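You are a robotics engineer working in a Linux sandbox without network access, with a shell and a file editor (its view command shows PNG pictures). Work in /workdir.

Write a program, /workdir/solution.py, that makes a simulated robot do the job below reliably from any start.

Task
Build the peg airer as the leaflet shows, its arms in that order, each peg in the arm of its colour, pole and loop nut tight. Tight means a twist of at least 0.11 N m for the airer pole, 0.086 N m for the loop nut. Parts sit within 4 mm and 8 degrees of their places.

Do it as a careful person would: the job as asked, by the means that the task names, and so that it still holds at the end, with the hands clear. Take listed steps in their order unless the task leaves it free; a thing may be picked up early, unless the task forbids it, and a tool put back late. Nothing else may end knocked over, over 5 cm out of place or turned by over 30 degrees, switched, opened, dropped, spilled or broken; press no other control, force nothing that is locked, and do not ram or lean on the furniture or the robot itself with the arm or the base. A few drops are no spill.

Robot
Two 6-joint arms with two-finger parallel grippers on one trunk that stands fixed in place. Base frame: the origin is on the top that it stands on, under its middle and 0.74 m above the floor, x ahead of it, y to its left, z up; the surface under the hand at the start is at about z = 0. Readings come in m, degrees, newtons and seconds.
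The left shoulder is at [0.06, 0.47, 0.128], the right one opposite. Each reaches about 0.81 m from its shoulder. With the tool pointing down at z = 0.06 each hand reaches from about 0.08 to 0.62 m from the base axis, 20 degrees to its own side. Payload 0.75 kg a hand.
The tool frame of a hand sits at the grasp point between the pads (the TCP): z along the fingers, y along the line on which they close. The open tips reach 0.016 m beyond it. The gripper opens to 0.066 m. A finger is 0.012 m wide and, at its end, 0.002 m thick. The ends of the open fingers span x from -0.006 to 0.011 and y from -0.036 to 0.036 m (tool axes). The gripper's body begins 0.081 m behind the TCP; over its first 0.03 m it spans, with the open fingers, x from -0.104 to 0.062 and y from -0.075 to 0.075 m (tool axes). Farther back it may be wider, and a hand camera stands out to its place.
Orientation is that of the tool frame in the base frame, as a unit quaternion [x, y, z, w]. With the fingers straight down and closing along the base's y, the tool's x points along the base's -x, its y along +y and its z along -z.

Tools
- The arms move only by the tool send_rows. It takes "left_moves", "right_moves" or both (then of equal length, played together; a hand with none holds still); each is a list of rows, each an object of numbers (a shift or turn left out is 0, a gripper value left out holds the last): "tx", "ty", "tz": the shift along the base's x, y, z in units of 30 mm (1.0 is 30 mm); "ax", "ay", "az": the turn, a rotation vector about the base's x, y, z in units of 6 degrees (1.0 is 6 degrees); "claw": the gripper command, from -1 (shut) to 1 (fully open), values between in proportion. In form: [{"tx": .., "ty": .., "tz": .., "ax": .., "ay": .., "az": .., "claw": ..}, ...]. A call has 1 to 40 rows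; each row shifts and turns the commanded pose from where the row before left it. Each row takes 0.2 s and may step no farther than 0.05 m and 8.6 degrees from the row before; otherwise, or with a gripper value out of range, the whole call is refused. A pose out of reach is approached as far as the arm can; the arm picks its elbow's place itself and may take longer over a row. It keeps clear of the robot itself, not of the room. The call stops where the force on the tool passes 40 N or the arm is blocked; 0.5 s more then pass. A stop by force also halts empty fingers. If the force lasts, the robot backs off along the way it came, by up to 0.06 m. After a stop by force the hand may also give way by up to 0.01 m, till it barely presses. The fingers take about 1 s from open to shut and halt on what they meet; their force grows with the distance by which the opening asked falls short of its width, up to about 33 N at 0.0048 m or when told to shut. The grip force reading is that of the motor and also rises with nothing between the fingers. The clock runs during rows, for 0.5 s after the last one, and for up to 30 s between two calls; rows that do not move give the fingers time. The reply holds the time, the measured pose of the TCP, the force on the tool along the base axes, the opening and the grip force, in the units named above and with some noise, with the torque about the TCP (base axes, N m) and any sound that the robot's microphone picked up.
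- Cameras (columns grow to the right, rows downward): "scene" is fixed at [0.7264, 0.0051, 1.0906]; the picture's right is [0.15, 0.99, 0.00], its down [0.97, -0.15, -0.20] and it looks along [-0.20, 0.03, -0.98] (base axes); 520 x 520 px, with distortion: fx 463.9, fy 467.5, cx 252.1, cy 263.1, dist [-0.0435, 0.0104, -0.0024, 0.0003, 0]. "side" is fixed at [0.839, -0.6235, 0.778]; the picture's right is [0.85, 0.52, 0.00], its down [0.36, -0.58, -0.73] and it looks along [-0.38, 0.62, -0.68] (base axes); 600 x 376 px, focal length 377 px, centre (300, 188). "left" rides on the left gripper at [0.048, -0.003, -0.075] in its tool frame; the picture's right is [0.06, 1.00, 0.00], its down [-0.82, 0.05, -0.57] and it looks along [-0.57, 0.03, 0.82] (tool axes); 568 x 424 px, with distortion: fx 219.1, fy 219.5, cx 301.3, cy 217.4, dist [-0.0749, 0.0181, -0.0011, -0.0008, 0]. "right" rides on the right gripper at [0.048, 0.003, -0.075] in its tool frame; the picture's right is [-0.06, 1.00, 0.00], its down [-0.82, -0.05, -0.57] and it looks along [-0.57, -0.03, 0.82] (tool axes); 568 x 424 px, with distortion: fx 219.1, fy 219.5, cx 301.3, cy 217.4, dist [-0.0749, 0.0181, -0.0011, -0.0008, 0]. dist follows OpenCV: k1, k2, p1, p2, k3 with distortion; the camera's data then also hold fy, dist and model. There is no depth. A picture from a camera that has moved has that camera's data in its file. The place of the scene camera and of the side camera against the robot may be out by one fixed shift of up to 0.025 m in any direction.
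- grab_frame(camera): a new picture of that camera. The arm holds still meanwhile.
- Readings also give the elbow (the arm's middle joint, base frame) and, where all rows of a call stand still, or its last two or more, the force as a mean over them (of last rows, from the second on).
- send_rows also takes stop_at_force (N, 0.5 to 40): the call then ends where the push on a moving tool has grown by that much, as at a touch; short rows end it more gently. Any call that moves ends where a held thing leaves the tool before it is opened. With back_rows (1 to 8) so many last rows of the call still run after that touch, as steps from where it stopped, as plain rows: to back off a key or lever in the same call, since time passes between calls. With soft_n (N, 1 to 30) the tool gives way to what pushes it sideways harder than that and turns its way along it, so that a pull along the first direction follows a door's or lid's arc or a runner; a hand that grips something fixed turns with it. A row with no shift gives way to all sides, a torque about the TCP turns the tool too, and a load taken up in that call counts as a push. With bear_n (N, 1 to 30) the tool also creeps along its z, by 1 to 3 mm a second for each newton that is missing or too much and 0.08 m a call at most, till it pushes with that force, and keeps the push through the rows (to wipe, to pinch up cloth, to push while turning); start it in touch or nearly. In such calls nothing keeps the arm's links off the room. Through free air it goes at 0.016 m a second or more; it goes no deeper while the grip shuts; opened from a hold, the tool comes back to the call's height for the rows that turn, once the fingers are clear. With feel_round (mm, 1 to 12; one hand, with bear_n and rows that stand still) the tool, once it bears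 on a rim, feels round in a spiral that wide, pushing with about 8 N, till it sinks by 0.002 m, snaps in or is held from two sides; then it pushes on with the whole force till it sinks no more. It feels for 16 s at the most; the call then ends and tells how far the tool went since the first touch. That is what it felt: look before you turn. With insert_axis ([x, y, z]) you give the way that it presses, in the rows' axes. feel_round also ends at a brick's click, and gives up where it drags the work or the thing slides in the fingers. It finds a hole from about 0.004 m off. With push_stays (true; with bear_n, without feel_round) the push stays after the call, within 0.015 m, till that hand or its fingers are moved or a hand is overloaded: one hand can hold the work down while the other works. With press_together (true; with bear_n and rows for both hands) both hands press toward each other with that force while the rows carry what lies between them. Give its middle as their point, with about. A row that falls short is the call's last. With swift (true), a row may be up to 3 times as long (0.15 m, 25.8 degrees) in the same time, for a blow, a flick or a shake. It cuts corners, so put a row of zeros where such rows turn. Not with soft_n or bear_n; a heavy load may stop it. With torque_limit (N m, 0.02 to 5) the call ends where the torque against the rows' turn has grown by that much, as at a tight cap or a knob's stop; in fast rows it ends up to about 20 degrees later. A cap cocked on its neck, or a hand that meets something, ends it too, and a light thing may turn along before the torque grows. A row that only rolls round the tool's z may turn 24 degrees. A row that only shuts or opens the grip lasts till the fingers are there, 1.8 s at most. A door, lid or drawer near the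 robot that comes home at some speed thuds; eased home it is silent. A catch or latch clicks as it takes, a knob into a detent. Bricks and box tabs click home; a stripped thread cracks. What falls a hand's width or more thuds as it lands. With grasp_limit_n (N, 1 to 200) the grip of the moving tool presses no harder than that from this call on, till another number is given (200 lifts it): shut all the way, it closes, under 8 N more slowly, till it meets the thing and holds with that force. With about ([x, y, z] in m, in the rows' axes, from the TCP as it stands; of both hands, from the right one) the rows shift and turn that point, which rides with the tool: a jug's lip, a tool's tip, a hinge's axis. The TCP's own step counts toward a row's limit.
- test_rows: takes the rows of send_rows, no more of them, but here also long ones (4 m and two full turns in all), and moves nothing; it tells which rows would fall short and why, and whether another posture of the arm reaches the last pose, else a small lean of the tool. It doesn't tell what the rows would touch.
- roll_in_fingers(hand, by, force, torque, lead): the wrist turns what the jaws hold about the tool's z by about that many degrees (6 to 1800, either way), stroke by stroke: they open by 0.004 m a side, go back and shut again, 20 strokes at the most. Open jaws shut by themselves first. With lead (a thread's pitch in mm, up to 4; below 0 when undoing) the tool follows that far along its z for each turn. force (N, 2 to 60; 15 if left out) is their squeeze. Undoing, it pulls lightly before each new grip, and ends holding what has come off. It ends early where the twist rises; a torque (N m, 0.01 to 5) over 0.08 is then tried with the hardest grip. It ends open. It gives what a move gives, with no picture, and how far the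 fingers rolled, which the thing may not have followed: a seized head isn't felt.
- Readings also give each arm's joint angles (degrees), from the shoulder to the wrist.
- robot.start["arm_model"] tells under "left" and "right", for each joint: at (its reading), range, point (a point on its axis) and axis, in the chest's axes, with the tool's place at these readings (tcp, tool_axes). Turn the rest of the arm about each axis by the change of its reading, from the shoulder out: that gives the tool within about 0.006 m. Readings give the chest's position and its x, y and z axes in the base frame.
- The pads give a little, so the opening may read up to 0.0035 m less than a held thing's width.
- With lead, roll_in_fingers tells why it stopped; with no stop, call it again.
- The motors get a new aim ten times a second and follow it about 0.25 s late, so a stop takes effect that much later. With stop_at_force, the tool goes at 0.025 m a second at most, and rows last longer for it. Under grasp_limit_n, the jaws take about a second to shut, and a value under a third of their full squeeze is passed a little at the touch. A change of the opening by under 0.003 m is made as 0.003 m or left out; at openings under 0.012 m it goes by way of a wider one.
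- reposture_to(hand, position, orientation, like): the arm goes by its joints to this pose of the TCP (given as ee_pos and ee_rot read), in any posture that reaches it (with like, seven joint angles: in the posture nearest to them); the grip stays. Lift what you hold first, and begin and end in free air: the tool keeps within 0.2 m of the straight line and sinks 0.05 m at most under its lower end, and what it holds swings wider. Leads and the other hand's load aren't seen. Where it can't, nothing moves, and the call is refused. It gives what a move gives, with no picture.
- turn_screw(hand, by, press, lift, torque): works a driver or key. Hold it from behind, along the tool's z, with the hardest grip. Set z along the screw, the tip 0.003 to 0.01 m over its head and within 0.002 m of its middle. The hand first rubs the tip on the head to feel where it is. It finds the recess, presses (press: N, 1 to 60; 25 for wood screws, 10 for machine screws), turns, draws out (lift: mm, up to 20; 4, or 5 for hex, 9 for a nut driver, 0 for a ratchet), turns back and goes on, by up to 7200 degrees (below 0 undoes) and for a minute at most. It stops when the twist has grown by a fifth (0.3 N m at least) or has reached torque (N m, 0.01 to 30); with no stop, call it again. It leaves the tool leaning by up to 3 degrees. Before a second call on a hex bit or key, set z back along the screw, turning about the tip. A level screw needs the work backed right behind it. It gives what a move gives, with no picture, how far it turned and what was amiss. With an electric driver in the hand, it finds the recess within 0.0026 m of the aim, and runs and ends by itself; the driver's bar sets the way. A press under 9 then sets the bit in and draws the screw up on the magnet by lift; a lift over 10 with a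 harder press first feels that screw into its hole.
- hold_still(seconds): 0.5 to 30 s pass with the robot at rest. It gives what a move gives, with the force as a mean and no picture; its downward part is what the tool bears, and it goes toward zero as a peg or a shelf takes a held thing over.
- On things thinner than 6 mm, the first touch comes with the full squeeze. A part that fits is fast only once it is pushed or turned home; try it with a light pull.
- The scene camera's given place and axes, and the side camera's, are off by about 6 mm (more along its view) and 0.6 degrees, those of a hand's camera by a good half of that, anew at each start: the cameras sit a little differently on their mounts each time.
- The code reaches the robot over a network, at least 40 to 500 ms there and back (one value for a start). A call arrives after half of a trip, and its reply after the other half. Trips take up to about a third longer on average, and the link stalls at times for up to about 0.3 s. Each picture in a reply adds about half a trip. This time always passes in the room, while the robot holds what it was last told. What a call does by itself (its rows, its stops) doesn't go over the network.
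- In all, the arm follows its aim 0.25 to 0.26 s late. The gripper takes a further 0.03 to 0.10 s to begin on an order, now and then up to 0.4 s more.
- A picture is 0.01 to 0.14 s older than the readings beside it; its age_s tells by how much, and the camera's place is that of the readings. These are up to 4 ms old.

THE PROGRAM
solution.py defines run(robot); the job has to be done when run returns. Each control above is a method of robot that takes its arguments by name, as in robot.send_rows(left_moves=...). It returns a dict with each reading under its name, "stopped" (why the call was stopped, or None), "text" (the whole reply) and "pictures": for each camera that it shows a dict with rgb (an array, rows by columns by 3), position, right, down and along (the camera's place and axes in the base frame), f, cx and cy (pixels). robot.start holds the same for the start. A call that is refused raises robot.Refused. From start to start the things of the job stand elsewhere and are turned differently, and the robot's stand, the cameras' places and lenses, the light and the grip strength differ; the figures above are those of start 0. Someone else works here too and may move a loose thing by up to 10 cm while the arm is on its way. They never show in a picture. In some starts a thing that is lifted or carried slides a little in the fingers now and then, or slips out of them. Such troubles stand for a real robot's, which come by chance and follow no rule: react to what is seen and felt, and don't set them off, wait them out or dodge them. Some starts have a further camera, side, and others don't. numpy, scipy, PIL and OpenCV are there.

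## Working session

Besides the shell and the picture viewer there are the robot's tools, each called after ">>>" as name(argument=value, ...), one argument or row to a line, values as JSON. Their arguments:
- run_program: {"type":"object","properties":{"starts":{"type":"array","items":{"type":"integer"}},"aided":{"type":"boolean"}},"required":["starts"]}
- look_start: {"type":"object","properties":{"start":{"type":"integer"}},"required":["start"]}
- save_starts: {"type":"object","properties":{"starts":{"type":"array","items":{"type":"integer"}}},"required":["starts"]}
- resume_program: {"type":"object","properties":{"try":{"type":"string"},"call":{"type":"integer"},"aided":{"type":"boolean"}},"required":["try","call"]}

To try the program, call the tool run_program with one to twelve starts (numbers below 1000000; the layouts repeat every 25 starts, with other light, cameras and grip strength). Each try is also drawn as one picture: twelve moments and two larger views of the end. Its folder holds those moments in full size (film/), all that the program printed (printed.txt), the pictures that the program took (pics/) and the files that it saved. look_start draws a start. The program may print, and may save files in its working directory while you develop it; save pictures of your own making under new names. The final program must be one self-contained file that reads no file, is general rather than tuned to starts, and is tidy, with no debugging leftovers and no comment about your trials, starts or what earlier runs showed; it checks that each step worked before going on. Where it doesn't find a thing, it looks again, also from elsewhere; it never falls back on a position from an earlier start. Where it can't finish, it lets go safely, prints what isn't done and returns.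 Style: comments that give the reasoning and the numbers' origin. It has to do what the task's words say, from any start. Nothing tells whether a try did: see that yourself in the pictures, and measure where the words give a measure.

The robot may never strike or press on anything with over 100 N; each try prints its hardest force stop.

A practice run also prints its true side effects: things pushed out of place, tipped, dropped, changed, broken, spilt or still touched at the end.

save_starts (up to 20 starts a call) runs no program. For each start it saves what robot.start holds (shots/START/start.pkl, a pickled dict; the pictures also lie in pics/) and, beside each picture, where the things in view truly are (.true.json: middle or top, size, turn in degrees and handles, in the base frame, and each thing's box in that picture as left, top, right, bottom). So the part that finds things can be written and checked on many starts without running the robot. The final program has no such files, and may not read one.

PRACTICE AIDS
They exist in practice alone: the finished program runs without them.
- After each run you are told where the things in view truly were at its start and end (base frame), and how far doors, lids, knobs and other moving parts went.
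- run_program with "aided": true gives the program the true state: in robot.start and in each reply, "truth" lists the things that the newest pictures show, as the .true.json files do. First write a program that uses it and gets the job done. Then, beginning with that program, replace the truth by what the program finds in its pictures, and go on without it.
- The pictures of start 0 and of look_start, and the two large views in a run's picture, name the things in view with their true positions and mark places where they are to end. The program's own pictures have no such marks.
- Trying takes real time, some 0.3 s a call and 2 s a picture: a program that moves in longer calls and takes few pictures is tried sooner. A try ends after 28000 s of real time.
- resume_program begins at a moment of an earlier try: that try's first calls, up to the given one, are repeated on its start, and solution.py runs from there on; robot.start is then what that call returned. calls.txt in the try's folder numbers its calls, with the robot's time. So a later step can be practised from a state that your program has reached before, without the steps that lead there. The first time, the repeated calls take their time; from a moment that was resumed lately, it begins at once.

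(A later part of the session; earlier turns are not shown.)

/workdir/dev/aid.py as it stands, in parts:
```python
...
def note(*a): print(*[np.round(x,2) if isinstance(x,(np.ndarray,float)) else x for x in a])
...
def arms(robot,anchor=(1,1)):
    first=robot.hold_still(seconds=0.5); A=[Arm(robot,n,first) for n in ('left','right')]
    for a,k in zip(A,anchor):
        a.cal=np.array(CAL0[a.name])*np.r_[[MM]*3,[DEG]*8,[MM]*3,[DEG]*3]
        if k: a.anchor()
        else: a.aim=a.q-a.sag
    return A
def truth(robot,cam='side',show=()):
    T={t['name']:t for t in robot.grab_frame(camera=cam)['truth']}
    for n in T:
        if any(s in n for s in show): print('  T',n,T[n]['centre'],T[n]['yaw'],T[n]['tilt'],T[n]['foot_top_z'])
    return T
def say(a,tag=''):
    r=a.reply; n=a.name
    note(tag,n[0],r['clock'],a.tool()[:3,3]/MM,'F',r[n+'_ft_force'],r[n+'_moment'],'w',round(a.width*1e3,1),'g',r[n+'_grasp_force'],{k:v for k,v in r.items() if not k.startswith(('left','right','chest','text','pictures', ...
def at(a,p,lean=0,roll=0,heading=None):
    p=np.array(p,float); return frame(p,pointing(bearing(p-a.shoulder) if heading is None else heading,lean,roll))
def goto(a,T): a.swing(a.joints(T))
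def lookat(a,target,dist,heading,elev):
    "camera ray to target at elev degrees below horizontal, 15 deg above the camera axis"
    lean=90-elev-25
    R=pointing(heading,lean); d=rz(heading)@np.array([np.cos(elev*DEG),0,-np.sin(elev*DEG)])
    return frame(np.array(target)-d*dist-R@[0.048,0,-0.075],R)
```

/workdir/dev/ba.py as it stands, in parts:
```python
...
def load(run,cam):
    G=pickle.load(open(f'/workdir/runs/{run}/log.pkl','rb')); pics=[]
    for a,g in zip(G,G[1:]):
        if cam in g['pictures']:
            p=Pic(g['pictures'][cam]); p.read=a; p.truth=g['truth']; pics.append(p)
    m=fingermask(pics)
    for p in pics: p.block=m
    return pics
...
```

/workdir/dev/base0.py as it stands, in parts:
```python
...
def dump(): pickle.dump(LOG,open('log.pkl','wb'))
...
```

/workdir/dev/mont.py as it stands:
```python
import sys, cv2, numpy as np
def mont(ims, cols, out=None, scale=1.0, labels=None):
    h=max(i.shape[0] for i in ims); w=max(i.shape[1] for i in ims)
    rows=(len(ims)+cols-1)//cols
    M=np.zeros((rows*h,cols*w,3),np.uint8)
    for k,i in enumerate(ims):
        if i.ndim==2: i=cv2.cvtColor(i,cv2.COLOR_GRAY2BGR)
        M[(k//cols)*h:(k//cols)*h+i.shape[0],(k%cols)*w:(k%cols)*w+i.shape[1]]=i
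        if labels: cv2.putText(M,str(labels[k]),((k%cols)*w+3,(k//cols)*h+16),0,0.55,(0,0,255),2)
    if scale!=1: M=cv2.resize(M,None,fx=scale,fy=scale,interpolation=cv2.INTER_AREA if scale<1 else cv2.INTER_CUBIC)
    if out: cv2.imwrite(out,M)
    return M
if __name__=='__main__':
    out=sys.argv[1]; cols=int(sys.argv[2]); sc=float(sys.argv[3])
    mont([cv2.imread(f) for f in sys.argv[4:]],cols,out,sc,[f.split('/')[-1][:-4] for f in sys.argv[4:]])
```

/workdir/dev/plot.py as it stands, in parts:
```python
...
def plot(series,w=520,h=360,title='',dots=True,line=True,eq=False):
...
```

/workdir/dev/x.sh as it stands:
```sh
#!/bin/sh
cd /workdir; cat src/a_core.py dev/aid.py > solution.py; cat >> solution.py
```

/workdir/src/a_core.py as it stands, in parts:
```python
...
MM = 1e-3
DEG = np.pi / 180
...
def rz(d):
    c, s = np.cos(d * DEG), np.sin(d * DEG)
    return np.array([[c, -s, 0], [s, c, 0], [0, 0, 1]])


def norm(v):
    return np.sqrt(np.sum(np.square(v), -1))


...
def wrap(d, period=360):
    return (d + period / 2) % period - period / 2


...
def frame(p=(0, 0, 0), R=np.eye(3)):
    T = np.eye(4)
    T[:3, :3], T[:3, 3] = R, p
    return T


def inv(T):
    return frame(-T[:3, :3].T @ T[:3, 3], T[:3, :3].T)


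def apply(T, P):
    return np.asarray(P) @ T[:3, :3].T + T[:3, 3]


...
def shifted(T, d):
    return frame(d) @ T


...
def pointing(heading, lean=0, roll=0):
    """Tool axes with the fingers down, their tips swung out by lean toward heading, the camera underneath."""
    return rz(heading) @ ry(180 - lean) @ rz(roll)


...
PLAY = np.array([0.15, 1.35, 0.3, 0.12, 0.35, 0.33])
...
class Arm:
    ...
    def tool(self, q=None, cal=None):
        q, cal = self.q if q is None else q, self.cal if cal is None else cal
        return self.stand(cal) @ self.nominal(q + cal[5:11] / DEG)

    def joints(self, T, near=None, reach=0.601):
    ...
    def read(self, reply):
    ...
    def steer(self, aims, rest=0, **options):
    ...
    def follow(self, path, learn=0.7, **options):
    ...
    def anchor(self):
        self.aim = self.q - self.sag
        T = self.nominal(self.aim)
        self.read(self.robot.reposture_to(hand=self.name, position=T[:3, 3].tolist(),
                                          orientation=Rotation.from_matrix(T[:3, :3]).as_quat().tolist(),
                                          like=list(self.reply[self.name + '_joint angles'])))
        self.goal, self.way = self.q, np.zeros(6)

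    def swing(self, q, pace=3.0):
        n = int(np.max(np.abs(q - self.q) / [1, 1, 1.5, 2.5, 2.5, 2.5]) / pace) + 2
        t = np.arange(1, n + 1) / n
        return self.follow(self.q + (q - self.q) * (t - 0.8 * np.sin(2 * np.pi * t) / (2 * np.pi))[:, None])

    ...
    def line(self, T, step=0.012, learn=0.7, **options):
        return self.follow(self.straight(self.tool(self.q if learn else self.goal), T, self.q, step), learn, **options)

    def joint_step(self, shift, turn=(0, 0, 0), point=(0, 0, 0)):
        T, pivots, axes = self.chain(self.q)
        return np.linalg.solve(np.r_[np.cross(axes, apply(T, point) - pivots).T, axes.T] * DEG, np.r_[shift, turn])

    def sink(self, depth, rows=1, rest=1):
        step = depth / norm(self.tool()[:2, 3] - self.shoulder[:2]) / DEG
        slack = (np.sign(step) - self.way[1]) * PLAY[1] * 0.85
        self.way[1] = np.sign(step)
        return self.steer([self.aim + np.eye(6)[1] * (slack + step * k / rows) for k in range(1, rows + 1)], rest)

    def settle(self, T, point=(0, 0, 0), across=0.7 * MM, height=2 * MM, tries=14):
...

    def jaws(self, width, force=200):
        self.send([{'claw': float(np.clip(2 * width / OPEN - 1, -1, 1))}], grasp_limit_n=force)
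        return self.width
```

```bash
cd /workdir; python3 - <<'E'
import sys; sys.path.insert(0,'dev')
from base0 import *; from plot import *; from mont import *
G=np.array(pickle.load(open('runs/019_start0/log.pkl','rb'))); n=range(len(G))
mont([plot([(n,G[:,1]-G[:,0])],title='lag'),plot([(n,G[:,2])],title='Mz'),plot([(n,1e3*(G[:,k]-G[0,k])) for k in (3,4,5)],title='xyz')],3,'v/a.png',0.8)
E
```

```text
(no output)
```

View /workdir/v/a.png

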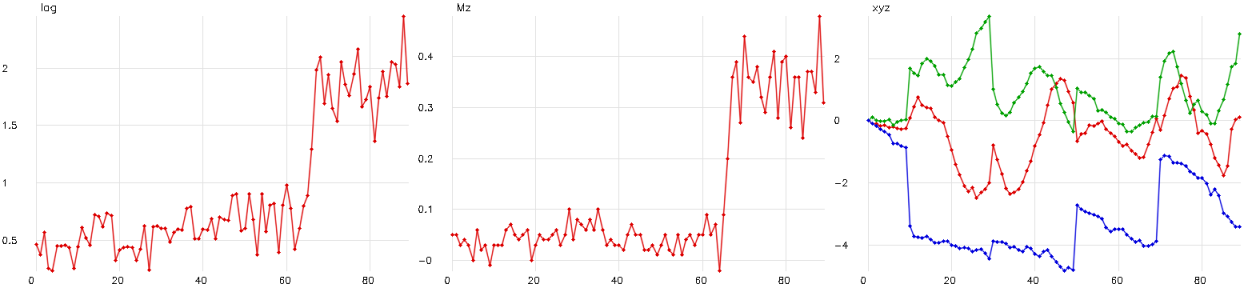

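```bash
cd /workdir; tail -2 runs/019_start0/calls.txt; head -3 runs/019_start0/calls.txt; dev/x.sh <<'E'
def run(robot):
    L,R=arms(robot,(0,1)); L.jaws(0.05); L.anchor(); L.line(shifted(L.tool(),[0,0,0.095]),0.015)
    t=truth(robot,'side',['hub']); H=t['airer hub']['centre']; F=t['airer pole']['centre']
    T=at(L,[H[0],H[1],0.046]); goto(L,shifted(T,[0,0,0.16])); L.line(T,0.015); L.settle(T); L.jaws(0); say(L,'hub')
    L.sink(-0.02,3); L.line(shifted(T,[0,0,0.18]),0.02)
    U=at(L,[F[0],F[1],0.172+0.042+0.004]); goto(L,shifted(U,[0,0,0.008])); L.settle(U,(0,0,0.042),height=3*MM); truth(robot,'left',['hub'])
    for k in range(1,8):
        V=shifted(U,[0,0,-0.010*k]); L.line(V,0.005,learn=0); say(L,'down')
    truth(robot,'left',['hub']); 
    L.jaws(0.045); L.line(shifted(U,[0,0,0.0])); goto(L,at(L,[0.36,0.25,0.25])); t=truth(robot,'side',['hub','foot','red airer'])
    a=t['red airer arm']; A=frame(a['centre'][:2]+[0.006],rz(a['yaw']))@frame([-0.068,0,0])
    G=frame([0.003,0,0.037],pointing(180,18,180)); T=A@G; R.jaws(0.03)
    goto(R,at(R,[0.42,-0.25,0.2]));goto(R,shifted(T,[0,0,0.08])); truth(robot,'right'); R.line(T,0.01); R.settle(T); truth(robot,'right'); R.jaws(0); say(R,'arm')
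    R.sink(-0.02,3); R.line(shifted(T,[0,0,0.16]),0.02); truth(robot,'right',['red airer']); say(R); print(R.q)
E
```

```text
186 244.7 s send_rows
187 244.8 s grab_frame
1 1.1 s hold_still
2 2.0 s reposture_to
3 2.9 s reposture_to
```

>>> resume_program(
  try="019_start0",
  call=186,
  aided=true,
)

```text
start 0: the program ran to its end; ended at 318 s after 44 calls; force stops 0; side effects: airer arm0 is still touched; picture: runs/020_start0/film.png
truly, at the start (base frame, m): airer foot middle [0.453, -0.029, 0.016], turned 98.0 degrees; airer hub middle [0.498, 0.26, 0.023], turned 90.0 degrees; red airer arm middle [0.566, -0.303, 0.022], turned 106.0 degrees; red swivel peg middle [0.361, 0.416, 0.038], turned 125.0 degrees; yellow airer arm middle [0.436, -0.341, 0.022], turned 106.0 degrees; yellow swivel peg middle [0.47, 0.176, 0.038], turned -161.0 degrees; green airer arm middle [0.522, -0.316, 0.022], turned 106.0 degrees; green swivel peg middle [0.352, 0.276, 0.038], turned -100.0 degrees; blue airer arm middle [0.393, -0.353, 0.022], turned 106.0 degrees; blue swivel peg middle [0.374, 0.186, 0.038], turned 95.0 degrees; pink airer arm middle [0.479, -0.328, 0.022], turned 106.0 degrees; pink swivel peg middle [0.651, 0.227, 0.038], turned 109.0 degrees; clamp disc middle [0.58, 0.26, 0.01], turned 90.0 degrees; airer pole middle [0.495, 0.39, 0.08], turned 90.0 degrees; loop nut middle [0.58, 0.38, 0.029], turned 90.0 degrees; airer leaflet middle [0.175, 0.01, 0.133], turned 84.0 degrees
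truly, at the end (base frame, m): airer foot middle [0.366, 0.055, 0.016], turned 65.0 degrees; airer hub middle [0.366, 0.055, 0.129], turned 64.0 degrees; red airer arm middle [0.563, -0.302, 0.185], turned 106.0 degrees; red swivel peg middle [0.361, 0.416, 0.038], turned 125.0 degrees; yellow airer arm middle [0.436, -0.341, 0.022], turned 106.0 degrees; yellow swivel peg middle [0.47, 0.176, 0.038], turned -161.0 degrees; green airer arm middle [0.522, -0.316, 0.022], turned 106.0 degrees; green swivel peg middle [0.352, 0.276, 0.038], turned -100.0 degrees; blue airer arm middle [0.393, -0.353, 0.022], turned 106.0 degrees; blue swivel peg middle [0.374, 0.186, 0.038], turned 95.0 degrees; pink airer arm middle [0.479, -0.328, 0.022], turned 106.0 degrees; pink swivel peg middle [0.652, 0.227, 0.038], turned 108.0 degrees; clamp disc middle [0.581, 0.26, 0.01], turned 90.0 degrees; airer pole middle [0.366, 0.055, 0.096], turned 22.0 degrees; loop nut middle [0.581, 0.38, 0.029], turned 90.0 degrees; airer arm tray middle [0.492, -0.328, 0.012], turned 106.0 degrees
  T airer hub [0.499, 0.26, 0.023] 90.0 0 [0.004, 0.041]
settle 4 [-0.1  -0.09  0.37]
hub l 268.6 [498.96 259.83  46.57] F [11.3, -4.5, 0.2] [-0.18, -0.06, -0.02] w 21.1 g 32.7 {}
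settle 2 [-0.52  0.41  1.61]
  T airer hub [0.365, 0.056, 0.195] 62.0 1 [0.176, 0.214]
down l 280.2 [365.55  52.25 212.04] F [16.9, -21.4, 8.8] [0.2, 0.15, -0.07] w 21.1 g 33.3 {}
down l 281.7 [365.56  51.79 202.46] F [15.5, -20.2, 7.7] [0.08, 0.21, 0.0] w 21.1 g 32.9 {}
down l 283.3 [365.14  52.61 202.07] F [12.8, -16.3, 11.6] [0.27, 0.18, 0.04] w 21.1 g 32.7 {}
down l 285.0 [364.72  52.98 202.2 ] F [5.4, -6.6, 12.2] [0.31, 0.14, 0.03] w 21.1 g 33.2 {}
down l 286.5 [365.41  52.26 201.95] F [9.5, -12.1, 20.8] [0.32, 0.13, 0.0] w 21.1 g 33.0 {}
down l 288.1 [365.66  51.83 201.58] F [7.7, -11.3, 25.1] [0.33, 0.14, -0.06] w 21.1 g 32.7 {}
down l 289.6 [367.12  53.29 187.25] F [4.0, -4.2, 17.1] [0.2, 0.07, 0.02] w 21.1 g 33.2 {}
  T airer hub [0.366, 0.054, 0.164] 64.0 5 [0.142, 0.187]
  T airer foot [0.366, 0.055, 0.016] 65.0 0 [0.0, 0.032]
  T airer hub [0.366, 0.055, 0.129] 64.0 0 [0.11, 0.147]
  T red airer arm [0.566, -0.303, 0.022] 106.0 0 [0.006, 0.038]
settle 3 [ 0.18 -0.5  -1.26]
arm r 313.2 [ 582.79 -366.45   39.78] F [-18.8, -6.3, -0.4] [0.12, -0.32, 0.11] w 10.8 g 33.0 {}
  T red airer arm [0.563, -0.302, 0.185] 106.0 0 [0.169, 0.201]
 r 317.3 [ 580.66 -365.36  202.51] F [-25.3, -5.7, -10.4] [0.07, -0.3, 0.1] w 10.8 g 33.4 {}
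[ 16.1923  41.2887  33.5712 -14.0955 105.8733 -97.9874]
```

```bash
cd /workdir; tail -1 runs/020_start0/calls.txt; dev/x.sh <<'E'
def run(robot):
    L,R=arms(robot,(1,1))
    G=frame([0.003,0,0.0338],pointing(180,18,180))
    A=frame([0.366,0.055,0.134+0.004],rz(262))@frame([0.0225,0,0]); T=A@G
    q=R.joints(shifted(T,[0,0,0.03])); print(q)
    R.swing(np.r_[25,15,70,0,80,-98]); R.swing(np.r_[25,15,70,0,80,q[5]]); R.swing(q); R.line(T); R.settle(T,inv(G)[:3,3]); truth(robot,'right',['red airer','hub'])
    for d,h,e in ((0.2,-60,25),(0.17,-40,10)):
        V=lookat(L,A[:3,3],d,h,e); print(L.joints(V)); goto(L,V); truth(robot,'left')
    truth(robot,'side')
E
```

```text
230 317.5 s grab_frame
```

>>> resume_program(
  try="020_start0",
  call=229,
  aided=true,
)

```text
start 0: the program ran to its end; ended at 354 s after 19 calls; force stops 0; side effects: airer arm0 is still touched; picture: runs/021_start0/film.png
truly, at the start (base frame, m): airer foot middle [0.453, -0.029, 0.016], turned 98.0 degrees; airer hub middle [0.498, 0.26, 0.023], turned 90.0 degrees; red airer arm middle [0.566, -0.303, 0.022], turned 106.0 degrees; red swivel peg middle [0.361, 0.416, 0.038], turned 125.0 degrees; yellow airer arm middle [0.436, -0.341, 0.022], turned 106.0 degrees; yellow swivel peg middle [0.47, 0.176, 0.038], turned -161.0 degrees; green airer arm middle [0.522, -0.316, 0.022], turned 106.0 degrees; green swivel peg middle [0.352, 0.276, 0.038], turned -100.0 degrees; blue airer arm middle [0.393, -0.353, 0.022], turned 106.0 degrees; blue swivel peg middle [0.374, 0.186, 0.038], turned 95.0 degrees; pink airer arm middle [0.479, -0.328, 0.022], turned 106.0 degrees; pink swivel peg middle [0.651, 0.227, 0.038], turned 109.0 degrees; clamp disc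 middle [0.58, 0.26, 0.01], turned 90.0 degrees; airer pole middle [0.495, 0.39, 0.08], turned 90.0 degrees; loop nut middle [0.58, 0.38, 0.029], turned 90.0 degrees; airer leaflet middle [0.175, 0.01, 0.133], turned 84.0 degrees
truly, at the end (base frame, m): airer foot middle [0.366, 0.055, 0.016], turned 65.0 degrees; airer hub middle [0.366, 0.055, 0.129], turned 65.0 degrees; red airer arm middle [0.353, -0.034, 0.154], turned -98.0 degrees; red swivel peg middle [0.361, 0.416, 0.038], turned 125.0 degrees; yellow airer arm middle [0.436, -0.341, 0.022], turned 106.0 degrees; yellow swivel peg middle [0.47, 0.176, 0.038], turned -161.0 degrees; green airer arm middle [0.522, -0.316, 0.022], turned 106.0 degrees; green swivel peg middle [0.352, 0.276, 0.038], turned -100.0 degrees; blue airer arm middle [0.393, -0.353, 0.022], turned 106.0 degrees; blue swivel peg middle [0.374, 0.186, 0.038], turned 95.0 degrees; pink airer arm middle [0.479, -0.328, 0.022], turned 106.0 degrees; pink swivel peg middle [0.652, 0.227, 0.038], turned 108.0 degrees; clamp disc middle [0.581, 0.26, 0.01], turned 90.0 degrees; airer pole middle [0.366, 0.055, 0.096], turned 22.0 degrees; loop nut middle [0.581, 0.38, 0.029], turned 90.0 degrees; airer leaflet middle [0.175, 0.01, 0.133], turned 84.0 degrees
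[ 54.3112  38.9686  37.6918  12.3909  87.6126 149.8529]
settle 5 [-0.35  0.1   0.57]
  T airer hub [0.366, 0.055, 0.129] 65.0 0 [0.11, 0.147]
  T red airer arm [0.352, -0.034, 0.154] -98.0 1 [0.138, 0.171]
[-50.0372  -7.4992 113.7353 -12.8226  35.746   16.0724]
[-65.4962  -3.0962 123.3202  69.2475  23.0145 -85.6416]
```

```bash
cd /workdir; python3 dev/mont.py v/a.png 2 1.3 $(ls runs/021_start0/pics/*.png | tail -4)
```

```text
(no output)
```

View /workdir/v/a.png

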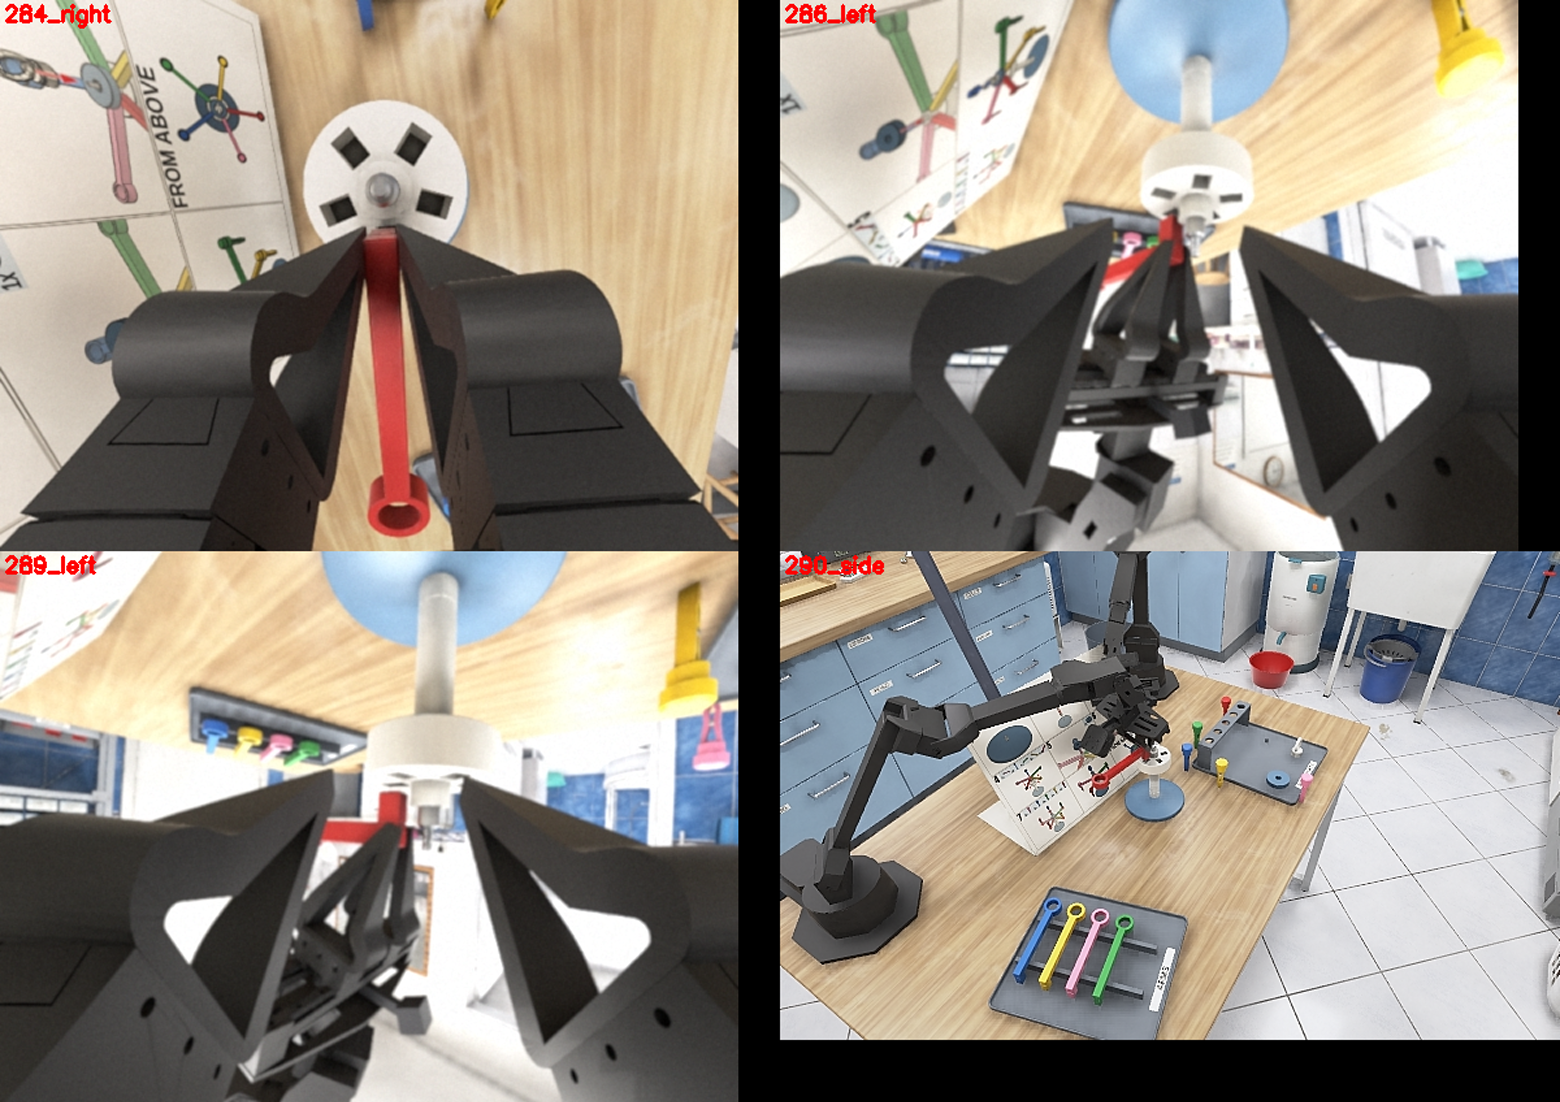

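```bash
cd /workdir; tail -1 runs/021_start0/calls.txt; dev/x.sh <<'E'
def run(robot):
    L,R=arms(robot,(0,1))
    G=frame([0.003,0,0.0338],pointing(180,18,180)); pt=inv(G)[:3,3]
    A0=frame([0.366,0.055,0.134],rz(263))@frame([0.0225,0,0])
    for dx,dy in ((0,0),(-0.7,0),(0.7,0),(0,.7),(0,-.7),(-1.5,0),(1.5,0),(0,1.5),(0,-1.5),(0,0)):
        T=A0@frame([dx*MM,dy*MM,0.004])@G
        R.settle(T,pt,0.5*MM,2.5*MM); S=[]
        for k in range(6):
            R.sink(0.0025); S.append(apply(inv(A0)@R.tool(),pt)/MM)
        note(dx,dy,*S,R.reply['right_ft_force']); truth(robot,'right',['red airer','hub'])
        for k in range(8):
            z=apply(inv(A0)@R.tool(),pt)[2]
            if z>0.002: break
            R.sink(z-0.005,2)
E
```

```text
248 354.0 s grab_frame
```

>>> resume_program(
  try="021_start0",
  call=246,
  aided=true,
)

```text
start 0: the program ran to its end; ended at 525 s after 163 calls; force stops 0; side effects: airer arm0 is still touched; picture: runs/022_start0/film.png
truly, at the start (base frame, m): airer foot middle [0.453, -0.029, 0.016], turned 98.0 degrees; airer hub middle [0.498, 0.26, 0.023], turned 90.0 degrees; red airer arm middle [0.566, -0.303, 0.022], turned 106.0 degrees; red swivel peg middle [0.361, 0.416, 0.038], turned 125.0 degrees; yellow airer arm middle [0.436, -0.341, 0.022], turned 106.0 degrees; yellow swivel peg middle [0.47, 0.176, 0.038], turned -161.0 degrees; green airer arm middle [0.522, -0.316, 0.022], turned 106.0 degrees; green swivel peg middle [0.352, 0.276, 0.038], turned -100.0 degrees; blue airer arm middle [0.393, -0.353, 0.022], turned 106.0 degrees; blue swivel peg middle [0.374, 0.186, 0.038], turned 95.0 degrees; pink airer arm middle [0.479, -0.328, 0.022], turned 106.0 degrees; pink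 swivel peg middle [0.651, 0.227, 0.038], turned 109.0 degrees; clamp disc middle [0.58, 0.26, 0.01], turned 90.0 degrees; airer pole middle [0.495, 0.39, 0.08], turned 90.0 degrees; loop nut middle [0.58, 0.38, 0.029], turned 90.0 degrees; airer leaflet middle [0.175, 0.01, 0.133], turned 84.0 degrees
truly, at the end (base frame, m): airer foot middle [0.365, 0.054, 0.016], turned 65.0 degrees; airer hub middle [0.365, 0.053, 0.129], turned 67.0 degrees; red airer arm middle [0.357, -0.037, 0.146], turned -95.0 degrees; red swivel peg middle [0.361, 0.416, 0.038], turned 125.0 degrees; yellow airer arm middle [0.436, -0.341, 0.022], turned 106.0 degrees; yellow swivel peg middle [0.47, 0.176, 0.038], turned -161.0 degrees; green airer arm middle [0.522, -0.316, 0.022], turned 106.0 degrees; green swivel peg middle [0.352, 0.276, 0.038], turned -100.0 degrees; blue airer arm middle [0.393, -0.353, 0.022], turned 106.0 degrees; blue swivel peg middle [0.374, 0.186, 0.038], turned 95.0 degrees; pink airer arm middle [0.479, -0.328, 0.022], turned 106.0 degrees; pink swivel peg middle [0.652, 0.227, 0.038], turned 108.0 degrees; clamp disc middle [0.581, 0.26, 0.01], turned 90.0 degrees; airer pole middle [0.365, 0.054, 0.096], turned 24.0 degrees; loop nut middle [0.581, 0.38, 0.029], turned 90.0 degrees; airer leaflet middle [0.175, 0.01, 0.133], turned 84.0 degrees
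, 0.1]
  T airer hub [0.366, 0.056, 0.129] 64.0 0 [0.11, 0.147]
  T red airer arm [0.354, -0.033, 0.149] -98.0 1 [0.133, 0.166]
settle 7 [-0.38 -0.04  0.56]
0.7 0 [ 1.53 -0.8   1.48] [ 1.59 -0.7  -0.75] [ 1.06 -0.31 -0.84] [ 0.55 -0.05 -1.11] [ 0.55 -0.05 -1.2 ] [  1.01  -0.19 -10.59] [-8.2, -10.4, -4.6]
  T airer hub [0.366, 0.054, 0.129] 64.0 0 [0.11, 0.147]
  T red airer arm [0.353, -0.035, 0.141] -98.0 1 [0.123, 0.158]
settle 3 [ 0.03  0.44 -1.27]
0 0.7 [ 0.18  0.55 -4.78] [-0.62  0.76 -4.58] [-0.65  1.01 -5.21] [-0.44  0.74 -8.2 ] [  0.38   0.36 -14.13] [  0.55   0.22 -14.96] [-4.1, -5.8, 1.2]
  T airer hub [0.366, 0.055, 0.129] 64.0 0 [0.11, 0.147]
  T red airer arm [0.354, -0.034, 0.136] -98.0 2 [0.118, 0.154]
settle 13 [-0.04  0.97  2.03]
0 -0.7 [-1.35 -0.16  2.72] [-1.17 -0.4   0.16] [-1.17 -0.48  0.16] [-1.9  -0.24  0.01] [-1.9  -0.24  0.01] [-2.57 -0.01 -0.07] [5.6, 7.4, 14.0]
  T airer hub [0.366, 0.055, 0.129] 64.0 0 [0.11, 0.147]
  T red airer arm [0.354, -0.031, 0.15] -98.0 1 [0.133, 0.166]
settle 0 [-0.12 -0.35 -0.61]
-1.5 0 [-0.75 -0.17  0.97] [ 0.13 -0.78 -0.41] [ 0.09 -1.06 -2.89] [ 0.23 -0.14 -7.12] [ 0.34  0.05 -7.84] [  0.04  -0.47 -12.04] [-6.7, -8.3, -2.9]
  T airer hub [0.366, 0.055, 0.129] 63.0 0 [0.11, 0.147]
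  T red airer arm [0.353, -0.034, 0.139] -98.0 1 [0.122, 0.157]
settle 13 [ 1.36  0.27 -0.89]
1.5 0 [0.69 1.2  0.06] [ 0.53  1.51 -0.1 ] [ 0.99  1.58 -0.09] [ 0.99  1.58 -0.09] [0.36 2.02 0.01] [ 0.34  1.9  -0.03] [-1.7, -2.8, 9.9]
  T airer hub [0.366, 0.055, 0.129] 62.0 1 [0.109, 0.148]
  T red airer arm [0.355, -0.035, 0.149] -98.0 1 [0.133, 0.166]
settle 12 [-0.39 -0.31 -0.74]
0 1.5 [ 0.36  0.61 -1.83] [ 0.52  0.9  -2.55] [ 0.13  0.68 -8.28] [-0.55  1.07 -8.06] [-0.27  1.43 -9.51] [ -0.07   1.04 -14.57] [-13.7, -18.9, -7.1]
  T airer hub [0.366, 0.055, 0.129] 65.0 0 [0.11, 0.147]
  T red airer arm [0.355, -0.034, 0.136] -98.0 1 [0.119, 0.154]
settle 6 [-0.12  0.16 -1.58]
0 -1.5 [ 0.1  -2.27  0.  ] [-0.05 -2.25  0.1 ] [-0.33 -2.26  0.09] [-0.39 -2.26  0.09] [-1.16 -2.01 -0.15] [-1.33 -2.09 -0.14] [-7.5, -13.0, 3.9]
  T airer hub [0.366, 0.055, 0.129] 65.0 1 [0.11, 0.148]
  T red airer arm [0.351, -0.033, 0.149] -98.0 1 [0.132, 0.166]
settle 8 [-0.08  0.2   2.41]
0 0 [-0.2   0.05  5.28] [ 0.64 -0.16 -0.21] [ 0.54 -0.1  -1.21] [ 0.38  0.04 -2.7 ] [ 0.9  -0.25 -9.46] [ 0.85 -0.23 -9.63] [-5.5, -6.4, -0.3]
  T airer hub [0.366, 0.055, 0.129] 62.0 0 [0.11, 0.147]
  T red airer arm [0.353, -0.034, 0.141] -98.0 1 [0.124, 0.158]
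```

```bash
cd /workdir; python3 - <<'E'
s=open('src/a_core.py').read()
s=s.replace('''    def jaws(self''','''    def seat(self, point, place, rim, floor, press=7 * MM, widest=4 * MM):
        here = apply(self.tool(), point)
        place = np.array(place[:2])
        wanted = here[2]
        radius, phase, offset = 0, 0, np.zeros(3)
        per_metre = np.eye(6)[1] / norm(here[:2] - self.shoulder[:2]) / DEG
        slack = (1 - self.way[1]) * PLAY[1] * 0.85 * np.eye(6)[1]
        self.way[1] = 1
        trace = []
        for _ in range(90):
            inside = here[2] < rim - 4 * MM
            stalled = here[2] - wanted > press
            if stalled and (here[2] < floor + 2 * MM or radius > widest):
                break
            if inside:
                place += 0.3 * (here[:2] - place)
            aim = self.aim + slack + self.joint_step(np.r_[place - here[:2], 0] * (0.25 if stalled else 0.5))
            slack = 0
            if stalled:
                radius = max(radius + 0.1 * MM, 1.0 * MM)
                aims = []
                for _ in range(2):
                    phase += 50
                    aim = aim + self.joint_step(rz(phase) @ X * radius - offset)
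                    offset = rz(phase) @ X * radius
                    aims.append(aim)
            else:
                radius = 0
                room = min(wanted, here[2]) - (floor if inside else rim)
                if room > 14 * MM and here[2] - wanted < 3 * MM:
                    wanted -= 6 * MM
                    aims = [aim + self.joint_step(-6 * MM * Z * k / 2) for k in (1, 2)]
                else:
                    wanted -= 2.5 * MM
                    aims = [aim + per_metre * 2.5 * MM]
            if not self.steer(aims):
                break
            here = apply(self.tool(), point)
            wanted = min(wanted, here[2])
            trace.append(np.round(np.r_[here[:2] - place, here[2] - rim, radius] / MM, 1).tolist())
        note('seat', len(trace), *trace[:3], '..', *trace[3:-1:3], trace[-1])
        self.steer([self.aim - per_metre * (here[2] - wanted) - self.joint_step(offset)])
        return here[2]

    def jaws(self''')
open('src/a_core.py','w').write(s)
E
dev/x.sh <<'E'
def run(robot):
    L,R=arms(robot,(1,1)); goto(L,at(L,[0.36,0.3,0.27]))
    G=frame([0.003,0,0.0338],pointing(180,18,180)); pt=inv(G)[:3,3]
    for i,c in enumerate(('red','yellow','green','blue','pink')):
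        if i:
            R.swing(np.r_[25,15,70,0,80,R.q[5]]); R.swing(np.r_[20,15,70,0,80,-98])
            a=truth(robot,'side',['hub'])[c+' airer arm']; A=frame(a['centre'][:2]+[0.006],rz(a['yaw']))@frame([-0.068,0,0]); T=A@G; R.jaws(0.03)
            goto(R,shifted(T,[0,0,0.06])); R.line(shifted(T,[0,0,0.002]),0.01); R.settle(T); pt=inv(R.tool())[:3]@A[:,3]; pt[1]=0; R.jaws(0)
            R.sink(-0.02,3); R.line(shifted(T,[0,0,0.13]),0.02)
        h=truth(robot,'side')['airer hub']; psi=270+wrap(h['yaw']-18-270,72); H=frame(h['centre'][:2]+[0.134],rz(psi))
        A=H@frame([0.0228,0,0.004]); T=A@G; T=shifted(T,A[:3,3]-apply(T,pt))
        if i:
            q=R.joints(shifted(T,[0,0,0.03])); R.swing(np.r_[25,15,70,0,80,-98]); R.swing(np.r_[25,15,70,0,80,q[5]],4); R.swing(q); R.line(T)
        R.settle(T,pt,0.6*MM,2.5*MM)
        R.seat(pt,A[:3,3],0.134,0.114); R.jaws(0.03); truth(robot,'right',[c+' airer','hub'])
        if i<4:
            R.sink(-0.003); R.anchor()
            fork=lambda a,z=0.012:frame(apply(H,rz(a)@[0.085,0,z]),pointing(psi+180+a*0.15,18,180))
            R.line(fork(0,0.017)); R.jaws(0.06); R.follow([R.joints(fork(a)) for a in np.linspace(0,-72-12,24)]); R.line(fork(-80,0.06))
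        else: R.sink(-0.03,3)
    R.swing(np.r_[25,15,70,0,80,R.q[5]]); truth(robot,'side',['airer'])
E
```

```text
(no output)
```

>>> resume_program(
  try="021_start0",
  call=246,
  aided=true,
)

```text
start 0: the program crashed; ended at 437 s after 73 calls; force stops 0; side effects: airer arm0 is still touched; picture: runs/023_start0/film.png
truly, at the start (base frame, m): airer foot middle [0.453, -0.029, 0.016], turned 98.0 degrees; airer hub middle [0.498, 0.26, 0.023], turned 90.0 degrees; red airer arm middle [0.566, -0.303, 0.022], turned 106.0 degrees; red swivel peg middle [0.361, 0.416, 0.038], turned 125.0 degrees; yellow airer arm middle [0.436, -0.341, 0.022], turned 106.0 degrees; yellow swivel peg middle [0.47, 0.176, 0.038], turned -161.0 degrees; green airer arm middle [0.522, -0.316, 0.022], turned 106.0 degrees; green swivel peg middle [0.352, 0.276, 0.038], turned -100.0 degrees; blue airer arm middle [0.393, -0.353, 0.022], turned 106.0 degrees; blue swivel peg middle [0.374, 0.186, 0.038], turned 95.0 degrees; pink airer arm middle [0.479, -0.328, 0.022], turned 106.0 degrees; pink swivel peg middle [0.651, 0.227, 0.038], turned 109.0 degrees; clamp disc middle [0.58, 0.26, 0.01], turned 90.0 degrees; airer pole middle [0.495, 0.39, 0.08], turned 90.0 degrees; loop nut middle [0.58, 0.38, 0.029], turned 90.0 degrees; airer leaflet middle [0.175, 0.01, 0.133], turned 84.0 degrees
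truly, at the end (base frame, m): airer foot middle [0.37, 0.064, 0.016], turned 67.0 degrees; airer hub middle [0.37, 0.065, 0.129], turned -10.0 degrees; red airer arm middle [0.281, 0.052, 0.128], turned -172.0 degrees; red swivel peg middle [0.361, 0.416, 0.038], turned 125.0 degrees; yellow airer arm middle [0.436, -0.341, 0.022], turned 106.0 degrees; yellow swivel peg middle [0.47, 0.176, 0.038], turned -161.0 degrees; green airer arm middle [0.522, -0.316, 0.022], turned 106.0 degrees; green swivel peg middle [0.352, 0.276, 0.038], turned -100.0 degrees; blue airer arm middle [0.393, -0.353, 0.022], turned 106.0 degrees; blue swivel peg middle [0.374, 0.186, 0.038], turned 95.0 degrees; pink airer arm middle [0.479, -0.328, 0.022], turned 106.0 degrees; pink swivel peg middle [0.652, 0.227, 0.038], turned 108.0 degrees; clamp disc middle [0.581, 0.26, 0.01], turned 90.0 degrees; airer pole middle [0.37, 0.064, 0.096], turned 24.0 degrees; loop nut middle [0.581, 0.38, 0.029], turned 90.0 degrees; airer leaflet middle [0.175, 0.01, 0.133], turned 84.0 degrees
settle 0 [-0.2  -0.06  0.67]
seat 60 [-0.7, 0.8, 1.8, 0.0] [-0.6, 0.7, -0.5, 0.0] [-0.7, -0.1, -7.1, 0.0] .. [-0.4, -0.2, -7.9, 0.0] [-0.3, -0.2, -17.0, 0.0] [0.3, 0.2, -17.3, 0.0] [0.4, 0.3, -17.4, 1.2] [0.2, 0.1, -17.5, 1.5] [-0.0, 0.1, -17.5, 1.8] [0.1, 0.0, -17.5, 2.1] [0.1, 0.0, -17.5, 2.4] [-0.0, -0.0, -17.7, 0.0] [0.0, 0.0, -17.5, 1.2] [0.0, 0.1, -17.6, 1.5] [0.1, 0.1, -17.6, 1.8] [-0.1, -0.0, -17.5, 2.1] [-0.1, -0.0, -17.7, 2.4] [-0.1, -0.2, -17.8, 2.7] [-0.2, -0.1, -17.7, 3.0] [0.1, 0.2, -17.6, 3.3] [0.2, 0.1, -17.6, 3.6] [0.2, 0.0, -17.4, 3.9] [-0.2, -0.2, -17.7, 4.1]
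  T airer hub [0.366, 0.055, 0.129] 66.0 1 [0.109, 0.149]
  T red airer arm [0.356, -0.035, 0.128] -96.0 4 [0.107, 0.149]
Traceback (most recent call last):
  File "solution.py", line 327, in run
    R.line(fork(0,0.017)); R.jaws(0.06); R.follow([R.joints(fork(a)) for a in np.linspace(0,-72-12,24)]); R.line(fork(-80,0.06))
                                                                                                          ~~~~~~^^^^^^^^^^^^^^^^
  File "solution.py", line 211, in line
    return self.follow(self.straight(self.tool(self.q if learn else self.goal), T, self.q, step), learn, **options)
           ~~~~~~~~~~~^^^^^^^^^^^^^^^^^^^^^^^^^^^^^^^^^^^^^^^^^^^^^^^^^^^^^^^^^^^^^^^^^^^^^^^^^^^^^^^^^^^^^^^^^^^^^
  File "solution.py", line 176, in follow
    for q in path:
             ^^^^
TypeError: 'NoneType' object is not iterable
```

```bash
cd /workdir; python3 - <<'E'
s=open('solution.py').read()
s=s.replace("0.134,0.114)","0.134,0.116)")
i=s.index("            R.sink(-0.003); R.anchor()"); j=s.index("        else: R.sink(-0.03,3)")
s=s[:i]+'''            R.sink(-0.025,3); R.jaws(0)
            fork=lambda a,z=0.008:at(R,apply(H,rz(a)@[0.1,0,z]),15,120)
            goto(R,fork(16,0.045)); R.line(fork(16)); R.follow([R.joints(fork(a)) for a in np.linspace(16,-72+8,24)]); R.line(fork(-58)); R.line(fork(-58,0.06))
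'''+s[j:]
open('solution.py','w').write(s)
E
```

```text
(no output)
```

>>> resume_program(
  try="021_start0",
  call=246,
  aided=true,
)

```text
start 0: the program ran to its end; ended at 882 s after 371 calls; force stops 0; side effects: none; picture: runs/024_start0/film.png
truly, at the start (base frame, m): airer foot middle [0.453, -0.029, 0.016], turned 98.0 degrees; airer hub middle [0.498, 0.26, 0.023], turned 90.0 degrees; red airer arm middle [0.566, -0.303, 0.022], turned 106.0 degrees; red swivel peg middle [0.361, 0.416, 0.038], turned 125.0 degrees; yellow airer arm middle [0.436, -0.341, 0.022], turned 106.0 degrees; yellow swivel peg middle [0.47, 0.176, 0.038], turned -161.0 degrees; green airer arm middle [0.522, -0.316, 0.022], turned 106.0 degrees; green swivel peg middle [0.352, 0.276, 0.038], turned -100.0 degrees; blue airer arm middle [0.393, -0.353, 0.022], turned 106.0 degrees; blue swivel peg middle [0.374, 0.186, 0.038], turned 95.0 degrees; pink airer arm middle [0.479, -0.328, 0.022], turned 106.0 degrees; pink swivel peg middle [0.651, 0.227, 0.038], turned 109.0 degrees; clamp disc middle [0.58, 0.26, 0.01], turned 90.0 degrees; airer pole middle [0.495, 0.39, 0.08], turned 90.0 degrees; loop nut middle [0.58, 0.38, 0.029], turned 90.0 degrees; airer leaflet middle [0.175, 0.01, 0.133], turned 84.0 degrees
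truly, at the end (base frame, m): airer foot middle [0.366, 0.055, 0.016], turned 65.0 degrees; airer hub middle [0.366, 0.055, 0.129], turned 130.0 degrees; red airer arm middle [0.442, 0.007, 0.13], turned -32.0 degrees; red swivel peg middle [0.361, 0.416, 0.038], turned 125.0 degrees; yellow airer arm middle [0.436, 0.113, 0.13], turned 40.0 degrees; yellow swivel peg middle [0.47, 0.176, 0.038], turned -161.0 degrees; green airer arm middle [0.333, 0.139, 0.13], turned 112.0 degrees; green swivel peg middle [0.352, 0.276, 0.038], turned -100.0 degrees; blue airer arm middle [0.277, 0.05, 0.13], turned -176.0 degrees; blue swivel peg middle [0.374, 0.186, 0.038], turned 95.0 degrees; pink airer arm middle [0.344, -0.032, 0.13], turned -104.0 degrees; pink swivel peg middle [0.652, 0.227, 0.038], turned 108.0 degrees; clamp disc middle [0.581, 0.26, 0.01], turned 90.0 degrees; airer pole middle [0.366, 0.055, 0.096], turned 22.0 degrees; loop nut middle [0.581, 0.38, 0.029], turned 90.0 degrees; airer arm tray middle [0.492, -0.328, 0.012], turned 106.0 degrees
e 4 [-0.67  0.19 -0.77]
settle 1 [0.34 0.1  1.73]
seat 11 [-0.6, -0.2, 4.4, 0.0] [-0.8, 0.3, 1.1, 0.0] [-0.8, 0.0, -2.7, 0.0] .. [-1.0, 0.0, -7.6, 0.0] [0.1, 0.1, -12.2, 0.0] [0.2, 0.1, -16.6, 0.0] [0.1, 0.1, -16.6, 0.0]
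  T airer hub [0.367, 0.055, 0.129] -79.0 0 [0.11, 0.147]
  T green airer arm [0.355, -0.034, 0.129] -97.0 3 [0.11, 0.149]
  T airer hub [0.366, 0.055, 0.129] -156.0 1 [0.109, 0.148]
settle 0 [-0.67 -0.12 -1.98]
settle 3 [-0.48 -0.12  2.42]
seat 69 [-0.3, -0.1, 5.6, 0.0] [-0.5, 0.2, 3.8, 0.0] [-0.6, 0.4, 0.5, 0.0] .. [-0.2, 0.1, -0.7, 0.0] [0.1, 0.6, -0.7, 1.0] [0.4, 0.8, -0.8, 1.3] [0.7, 1.3, -0.8, 1.6] [0.6, 1.1, -0.9, 1.9] [0.0, -0.3, -0.8, 2.2] [-0.1, -0.7, -0.7, 2.5] [0.1, -0.4, -0.7, 2.8] [0.8, 1.2, -0.8, 3.1] [-0.4, -2.2, -9.1, 3.4] [0.5, -0.7, -15.1, 0.0] [0.6, 0.2, -15.3, 0.0] [0.1, -0.2, -15.8, 1.2] [0.1, 0.1, -15.7, 1.5] [-0.0, -0.0, -15.6, 1.8] [0.0, 0.1, -15.6, 2.1] [0.1, 0.2, -15.6, 2.4] [-0.1, -0.2, -15.7, 2.7] [-0.1, -0.2, -15.8, 3.0] [-0.1, -0.2, -15.8, 3.3] [-0.1, 0.2, -15.6, 3.6] [-0.2, 0.4, -15.5, 3.9] [-0.2, -0.2, -15.8, 4.1]
  T airer hub [0.367, 0.055, 0.129] -154.0 1 [0.11, 0.148]
  T blue airer arm [0.35, -0.033, 0.13] -100.0 3 [0.11, 0.15]
  T airer hub [0.366, 0.055, 0.129] 130.0 1 [0.11, 0.148]
settle 3 [-0.29 -0.6  -1.4 ]
settle 3 [-0.12  0.18  1.9 ]
seat 58 [0.2, -0.2, 5.5, 0.0] [0.1, -0.1, 2.8, 0.0] [0.3, 0.3, 1.9, 0.0] .. [0.0, -0.2, 0.2, 0.0] [0.2, 0.3, 0.2, 1.0] [0.5, 1.0, 0.1, 1.3] [0.6, 1.1, 0.1, 1.6] [0.6, 0.5, 0.0, 1.9] [0.3, 0.3, -0.0, 2.2] [0.2, 0.2, 0.1, 2.5] [-0.1, -0.3, 0.0, 2.8] [0.0, -0.4, -0.1, 3.1] [-0.3, -2.7, -9.1, 3.4] [0.5, -0.4, -15.5, 0.0] [0.1, -0.1, -15.6, 0.0] [0.0, 0.1, -15.7, 1.2] [0.1, 0.0, -15.8, 1.5] [0.0, 0.1, -15.7, 1.8] [0.1, 0.1, -15.7, 2.1] [0.0, -0.0, -15.7, 2.4] [0.1, -0.1, -15.9, 2.7] [-0.2, -0.2, -16.3, 3.0]
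  T airer hub [0.366, 0.055, 0.129] 130.0 0 [0.11, 0.147]
  T pink airer arm [0.344, -0.032, 0.13] -104.0 2 [0.111, 0.149]
  T airer foot [0.366, 0.055, 0.016] 65.0 0 [0.0, 0.032]
  T airer hub [0.366, 0.055, 0.129] 130.0 0 [0.11, 0.147]
  T red airer arm [0.442, 0.007, 0.13] -32.0 3 [0.11, 0.149]
  T yellow airer arm [0.436, 0.113, 0.13] 40.0 3 [0.11, 0.149]
  T green airer arm [0.333, 0.139, 0.13] 112.0 2 [0.111, 0.149]
  T blue airer arm [0.277, 0.05, 0.13] -176.0 2 [0.112, 0.149]
  T pink airer arm [0.344, -0.032, 0.13] -104.0 2 [0.111, 0.149]
  T airer pole [0.366, 0.055, 0.096] 22.0 0 [0.02, 0.172]
  T airer arm tray [0.492, -0.328, 0.012] 106.0 0 [0.0, 0.024]
```

```bash
cd /workdir; tail -1 runs/024_start0/calls.txt; dev/x.sh <<'E'
def run(robot):
    L,R=arms(robot,(1,1)); E5=np.eye(6)[5]; L.jaws(1)
    t=truth(robot,'side'); D=t['clamp disc']['centre']; F=t['airer pole']['centre']; N=t['loop nut']
    T=at(L,[D[0],D[1],0.023]); goto(L,at(L,[0.5,0.3,0.2])); goto(L,shifted(T,[0,0,0.09])); truth(robot,'left'); L.line(T,0.01); L.settle(T); pt=inv(L.tool())[:3]@[D[0],D[1],0.004,1]; pt[1]=0
    L.jaws(0); say(L,'disc'); L.sink(-0.03,3); goto(L,at(L,[0.5,0.3,0.2])); truth(robot,'left',['disc'])
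    U=at(L,[F[0],F[1],0.2]); U=shifted(U,[F[0],F[1],0.177]-apply(U,pt)); goto(L,shifted(U,[0,0,0.02])); L.line(U); L.settle(U,pt,height=3*MM); truth(robot,'left',['disc'])
    L.seat(pt,F,0.160,0.149); L.jaws(1); L.sink(-0.03,3); goto(L,at(L,[0.37,0.08,0.22])); truth(robot,'left',['disc'])
    D=N['centre']; T=at(L,[D[0],D[1],0.023],heading=-90); goto(L,at(L,[0.5,0.36,0.2])); goto(L,shifted(T,[0,0,0.09])); L.jaws(0.05); truth(robot,'left'); L.line(T,0.01); L.settle(T); pt=inv(L.tool())[:3]@[D[0],D[1],0.004,1]; pt[1]=0
    L.jaws(0); say(L,'nut'); L.sink(-0.03,3); goto(L,at(L,[0.5,0.36,0.2])); truth(robot,'left',['nut'])
    U=at(L,[F[0],F[1],0.2],roll=-90); U=shifted(U,[F[0],F[1],0.177]-apply(U,pt)); goto(L,shifted(U,[0,0,0.02])); L.line(U); L.settle(U,pt,height=3*MM); truth(robot,'left',['nut'])
    L.seat(pt,F,0.172,0.164); truth(robot,'left',['nut','disc']); LOG=[]
    def turn(d,n):
        for k in range(n):
            L.steer([L.aim+E5*d],0); m=L.reply['left_moment'][2]; LOG.append((L.q[5],L.aim[5],m,*L.tool()[:3,3],L.width))
            ex={k:v for k,v in L.reply.items() if not k.startswith(('left','right','chest','text','pictures','truth','clock')) and v}
            if ex: print(len(LOG),ex)
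            if m>0.25: return True
    for s in range(9):
        L.sink(0.003)
        done=turn(15,12); truth(robot,'side',['nut','disc','hub','foot'])
        if done: break
        L.jaws(0.05); L.sink(-0.003); L.steer([L.aim-E5*90,L.aim-E5*180]); L.settle(at(L,[F[0],F[1],0.182]),height=2*MM); L.jaws(0)
    pickle.dump(LOG,open('log.pkl','wb'))
E
```

```text
617 882.1 s grab_frame
```

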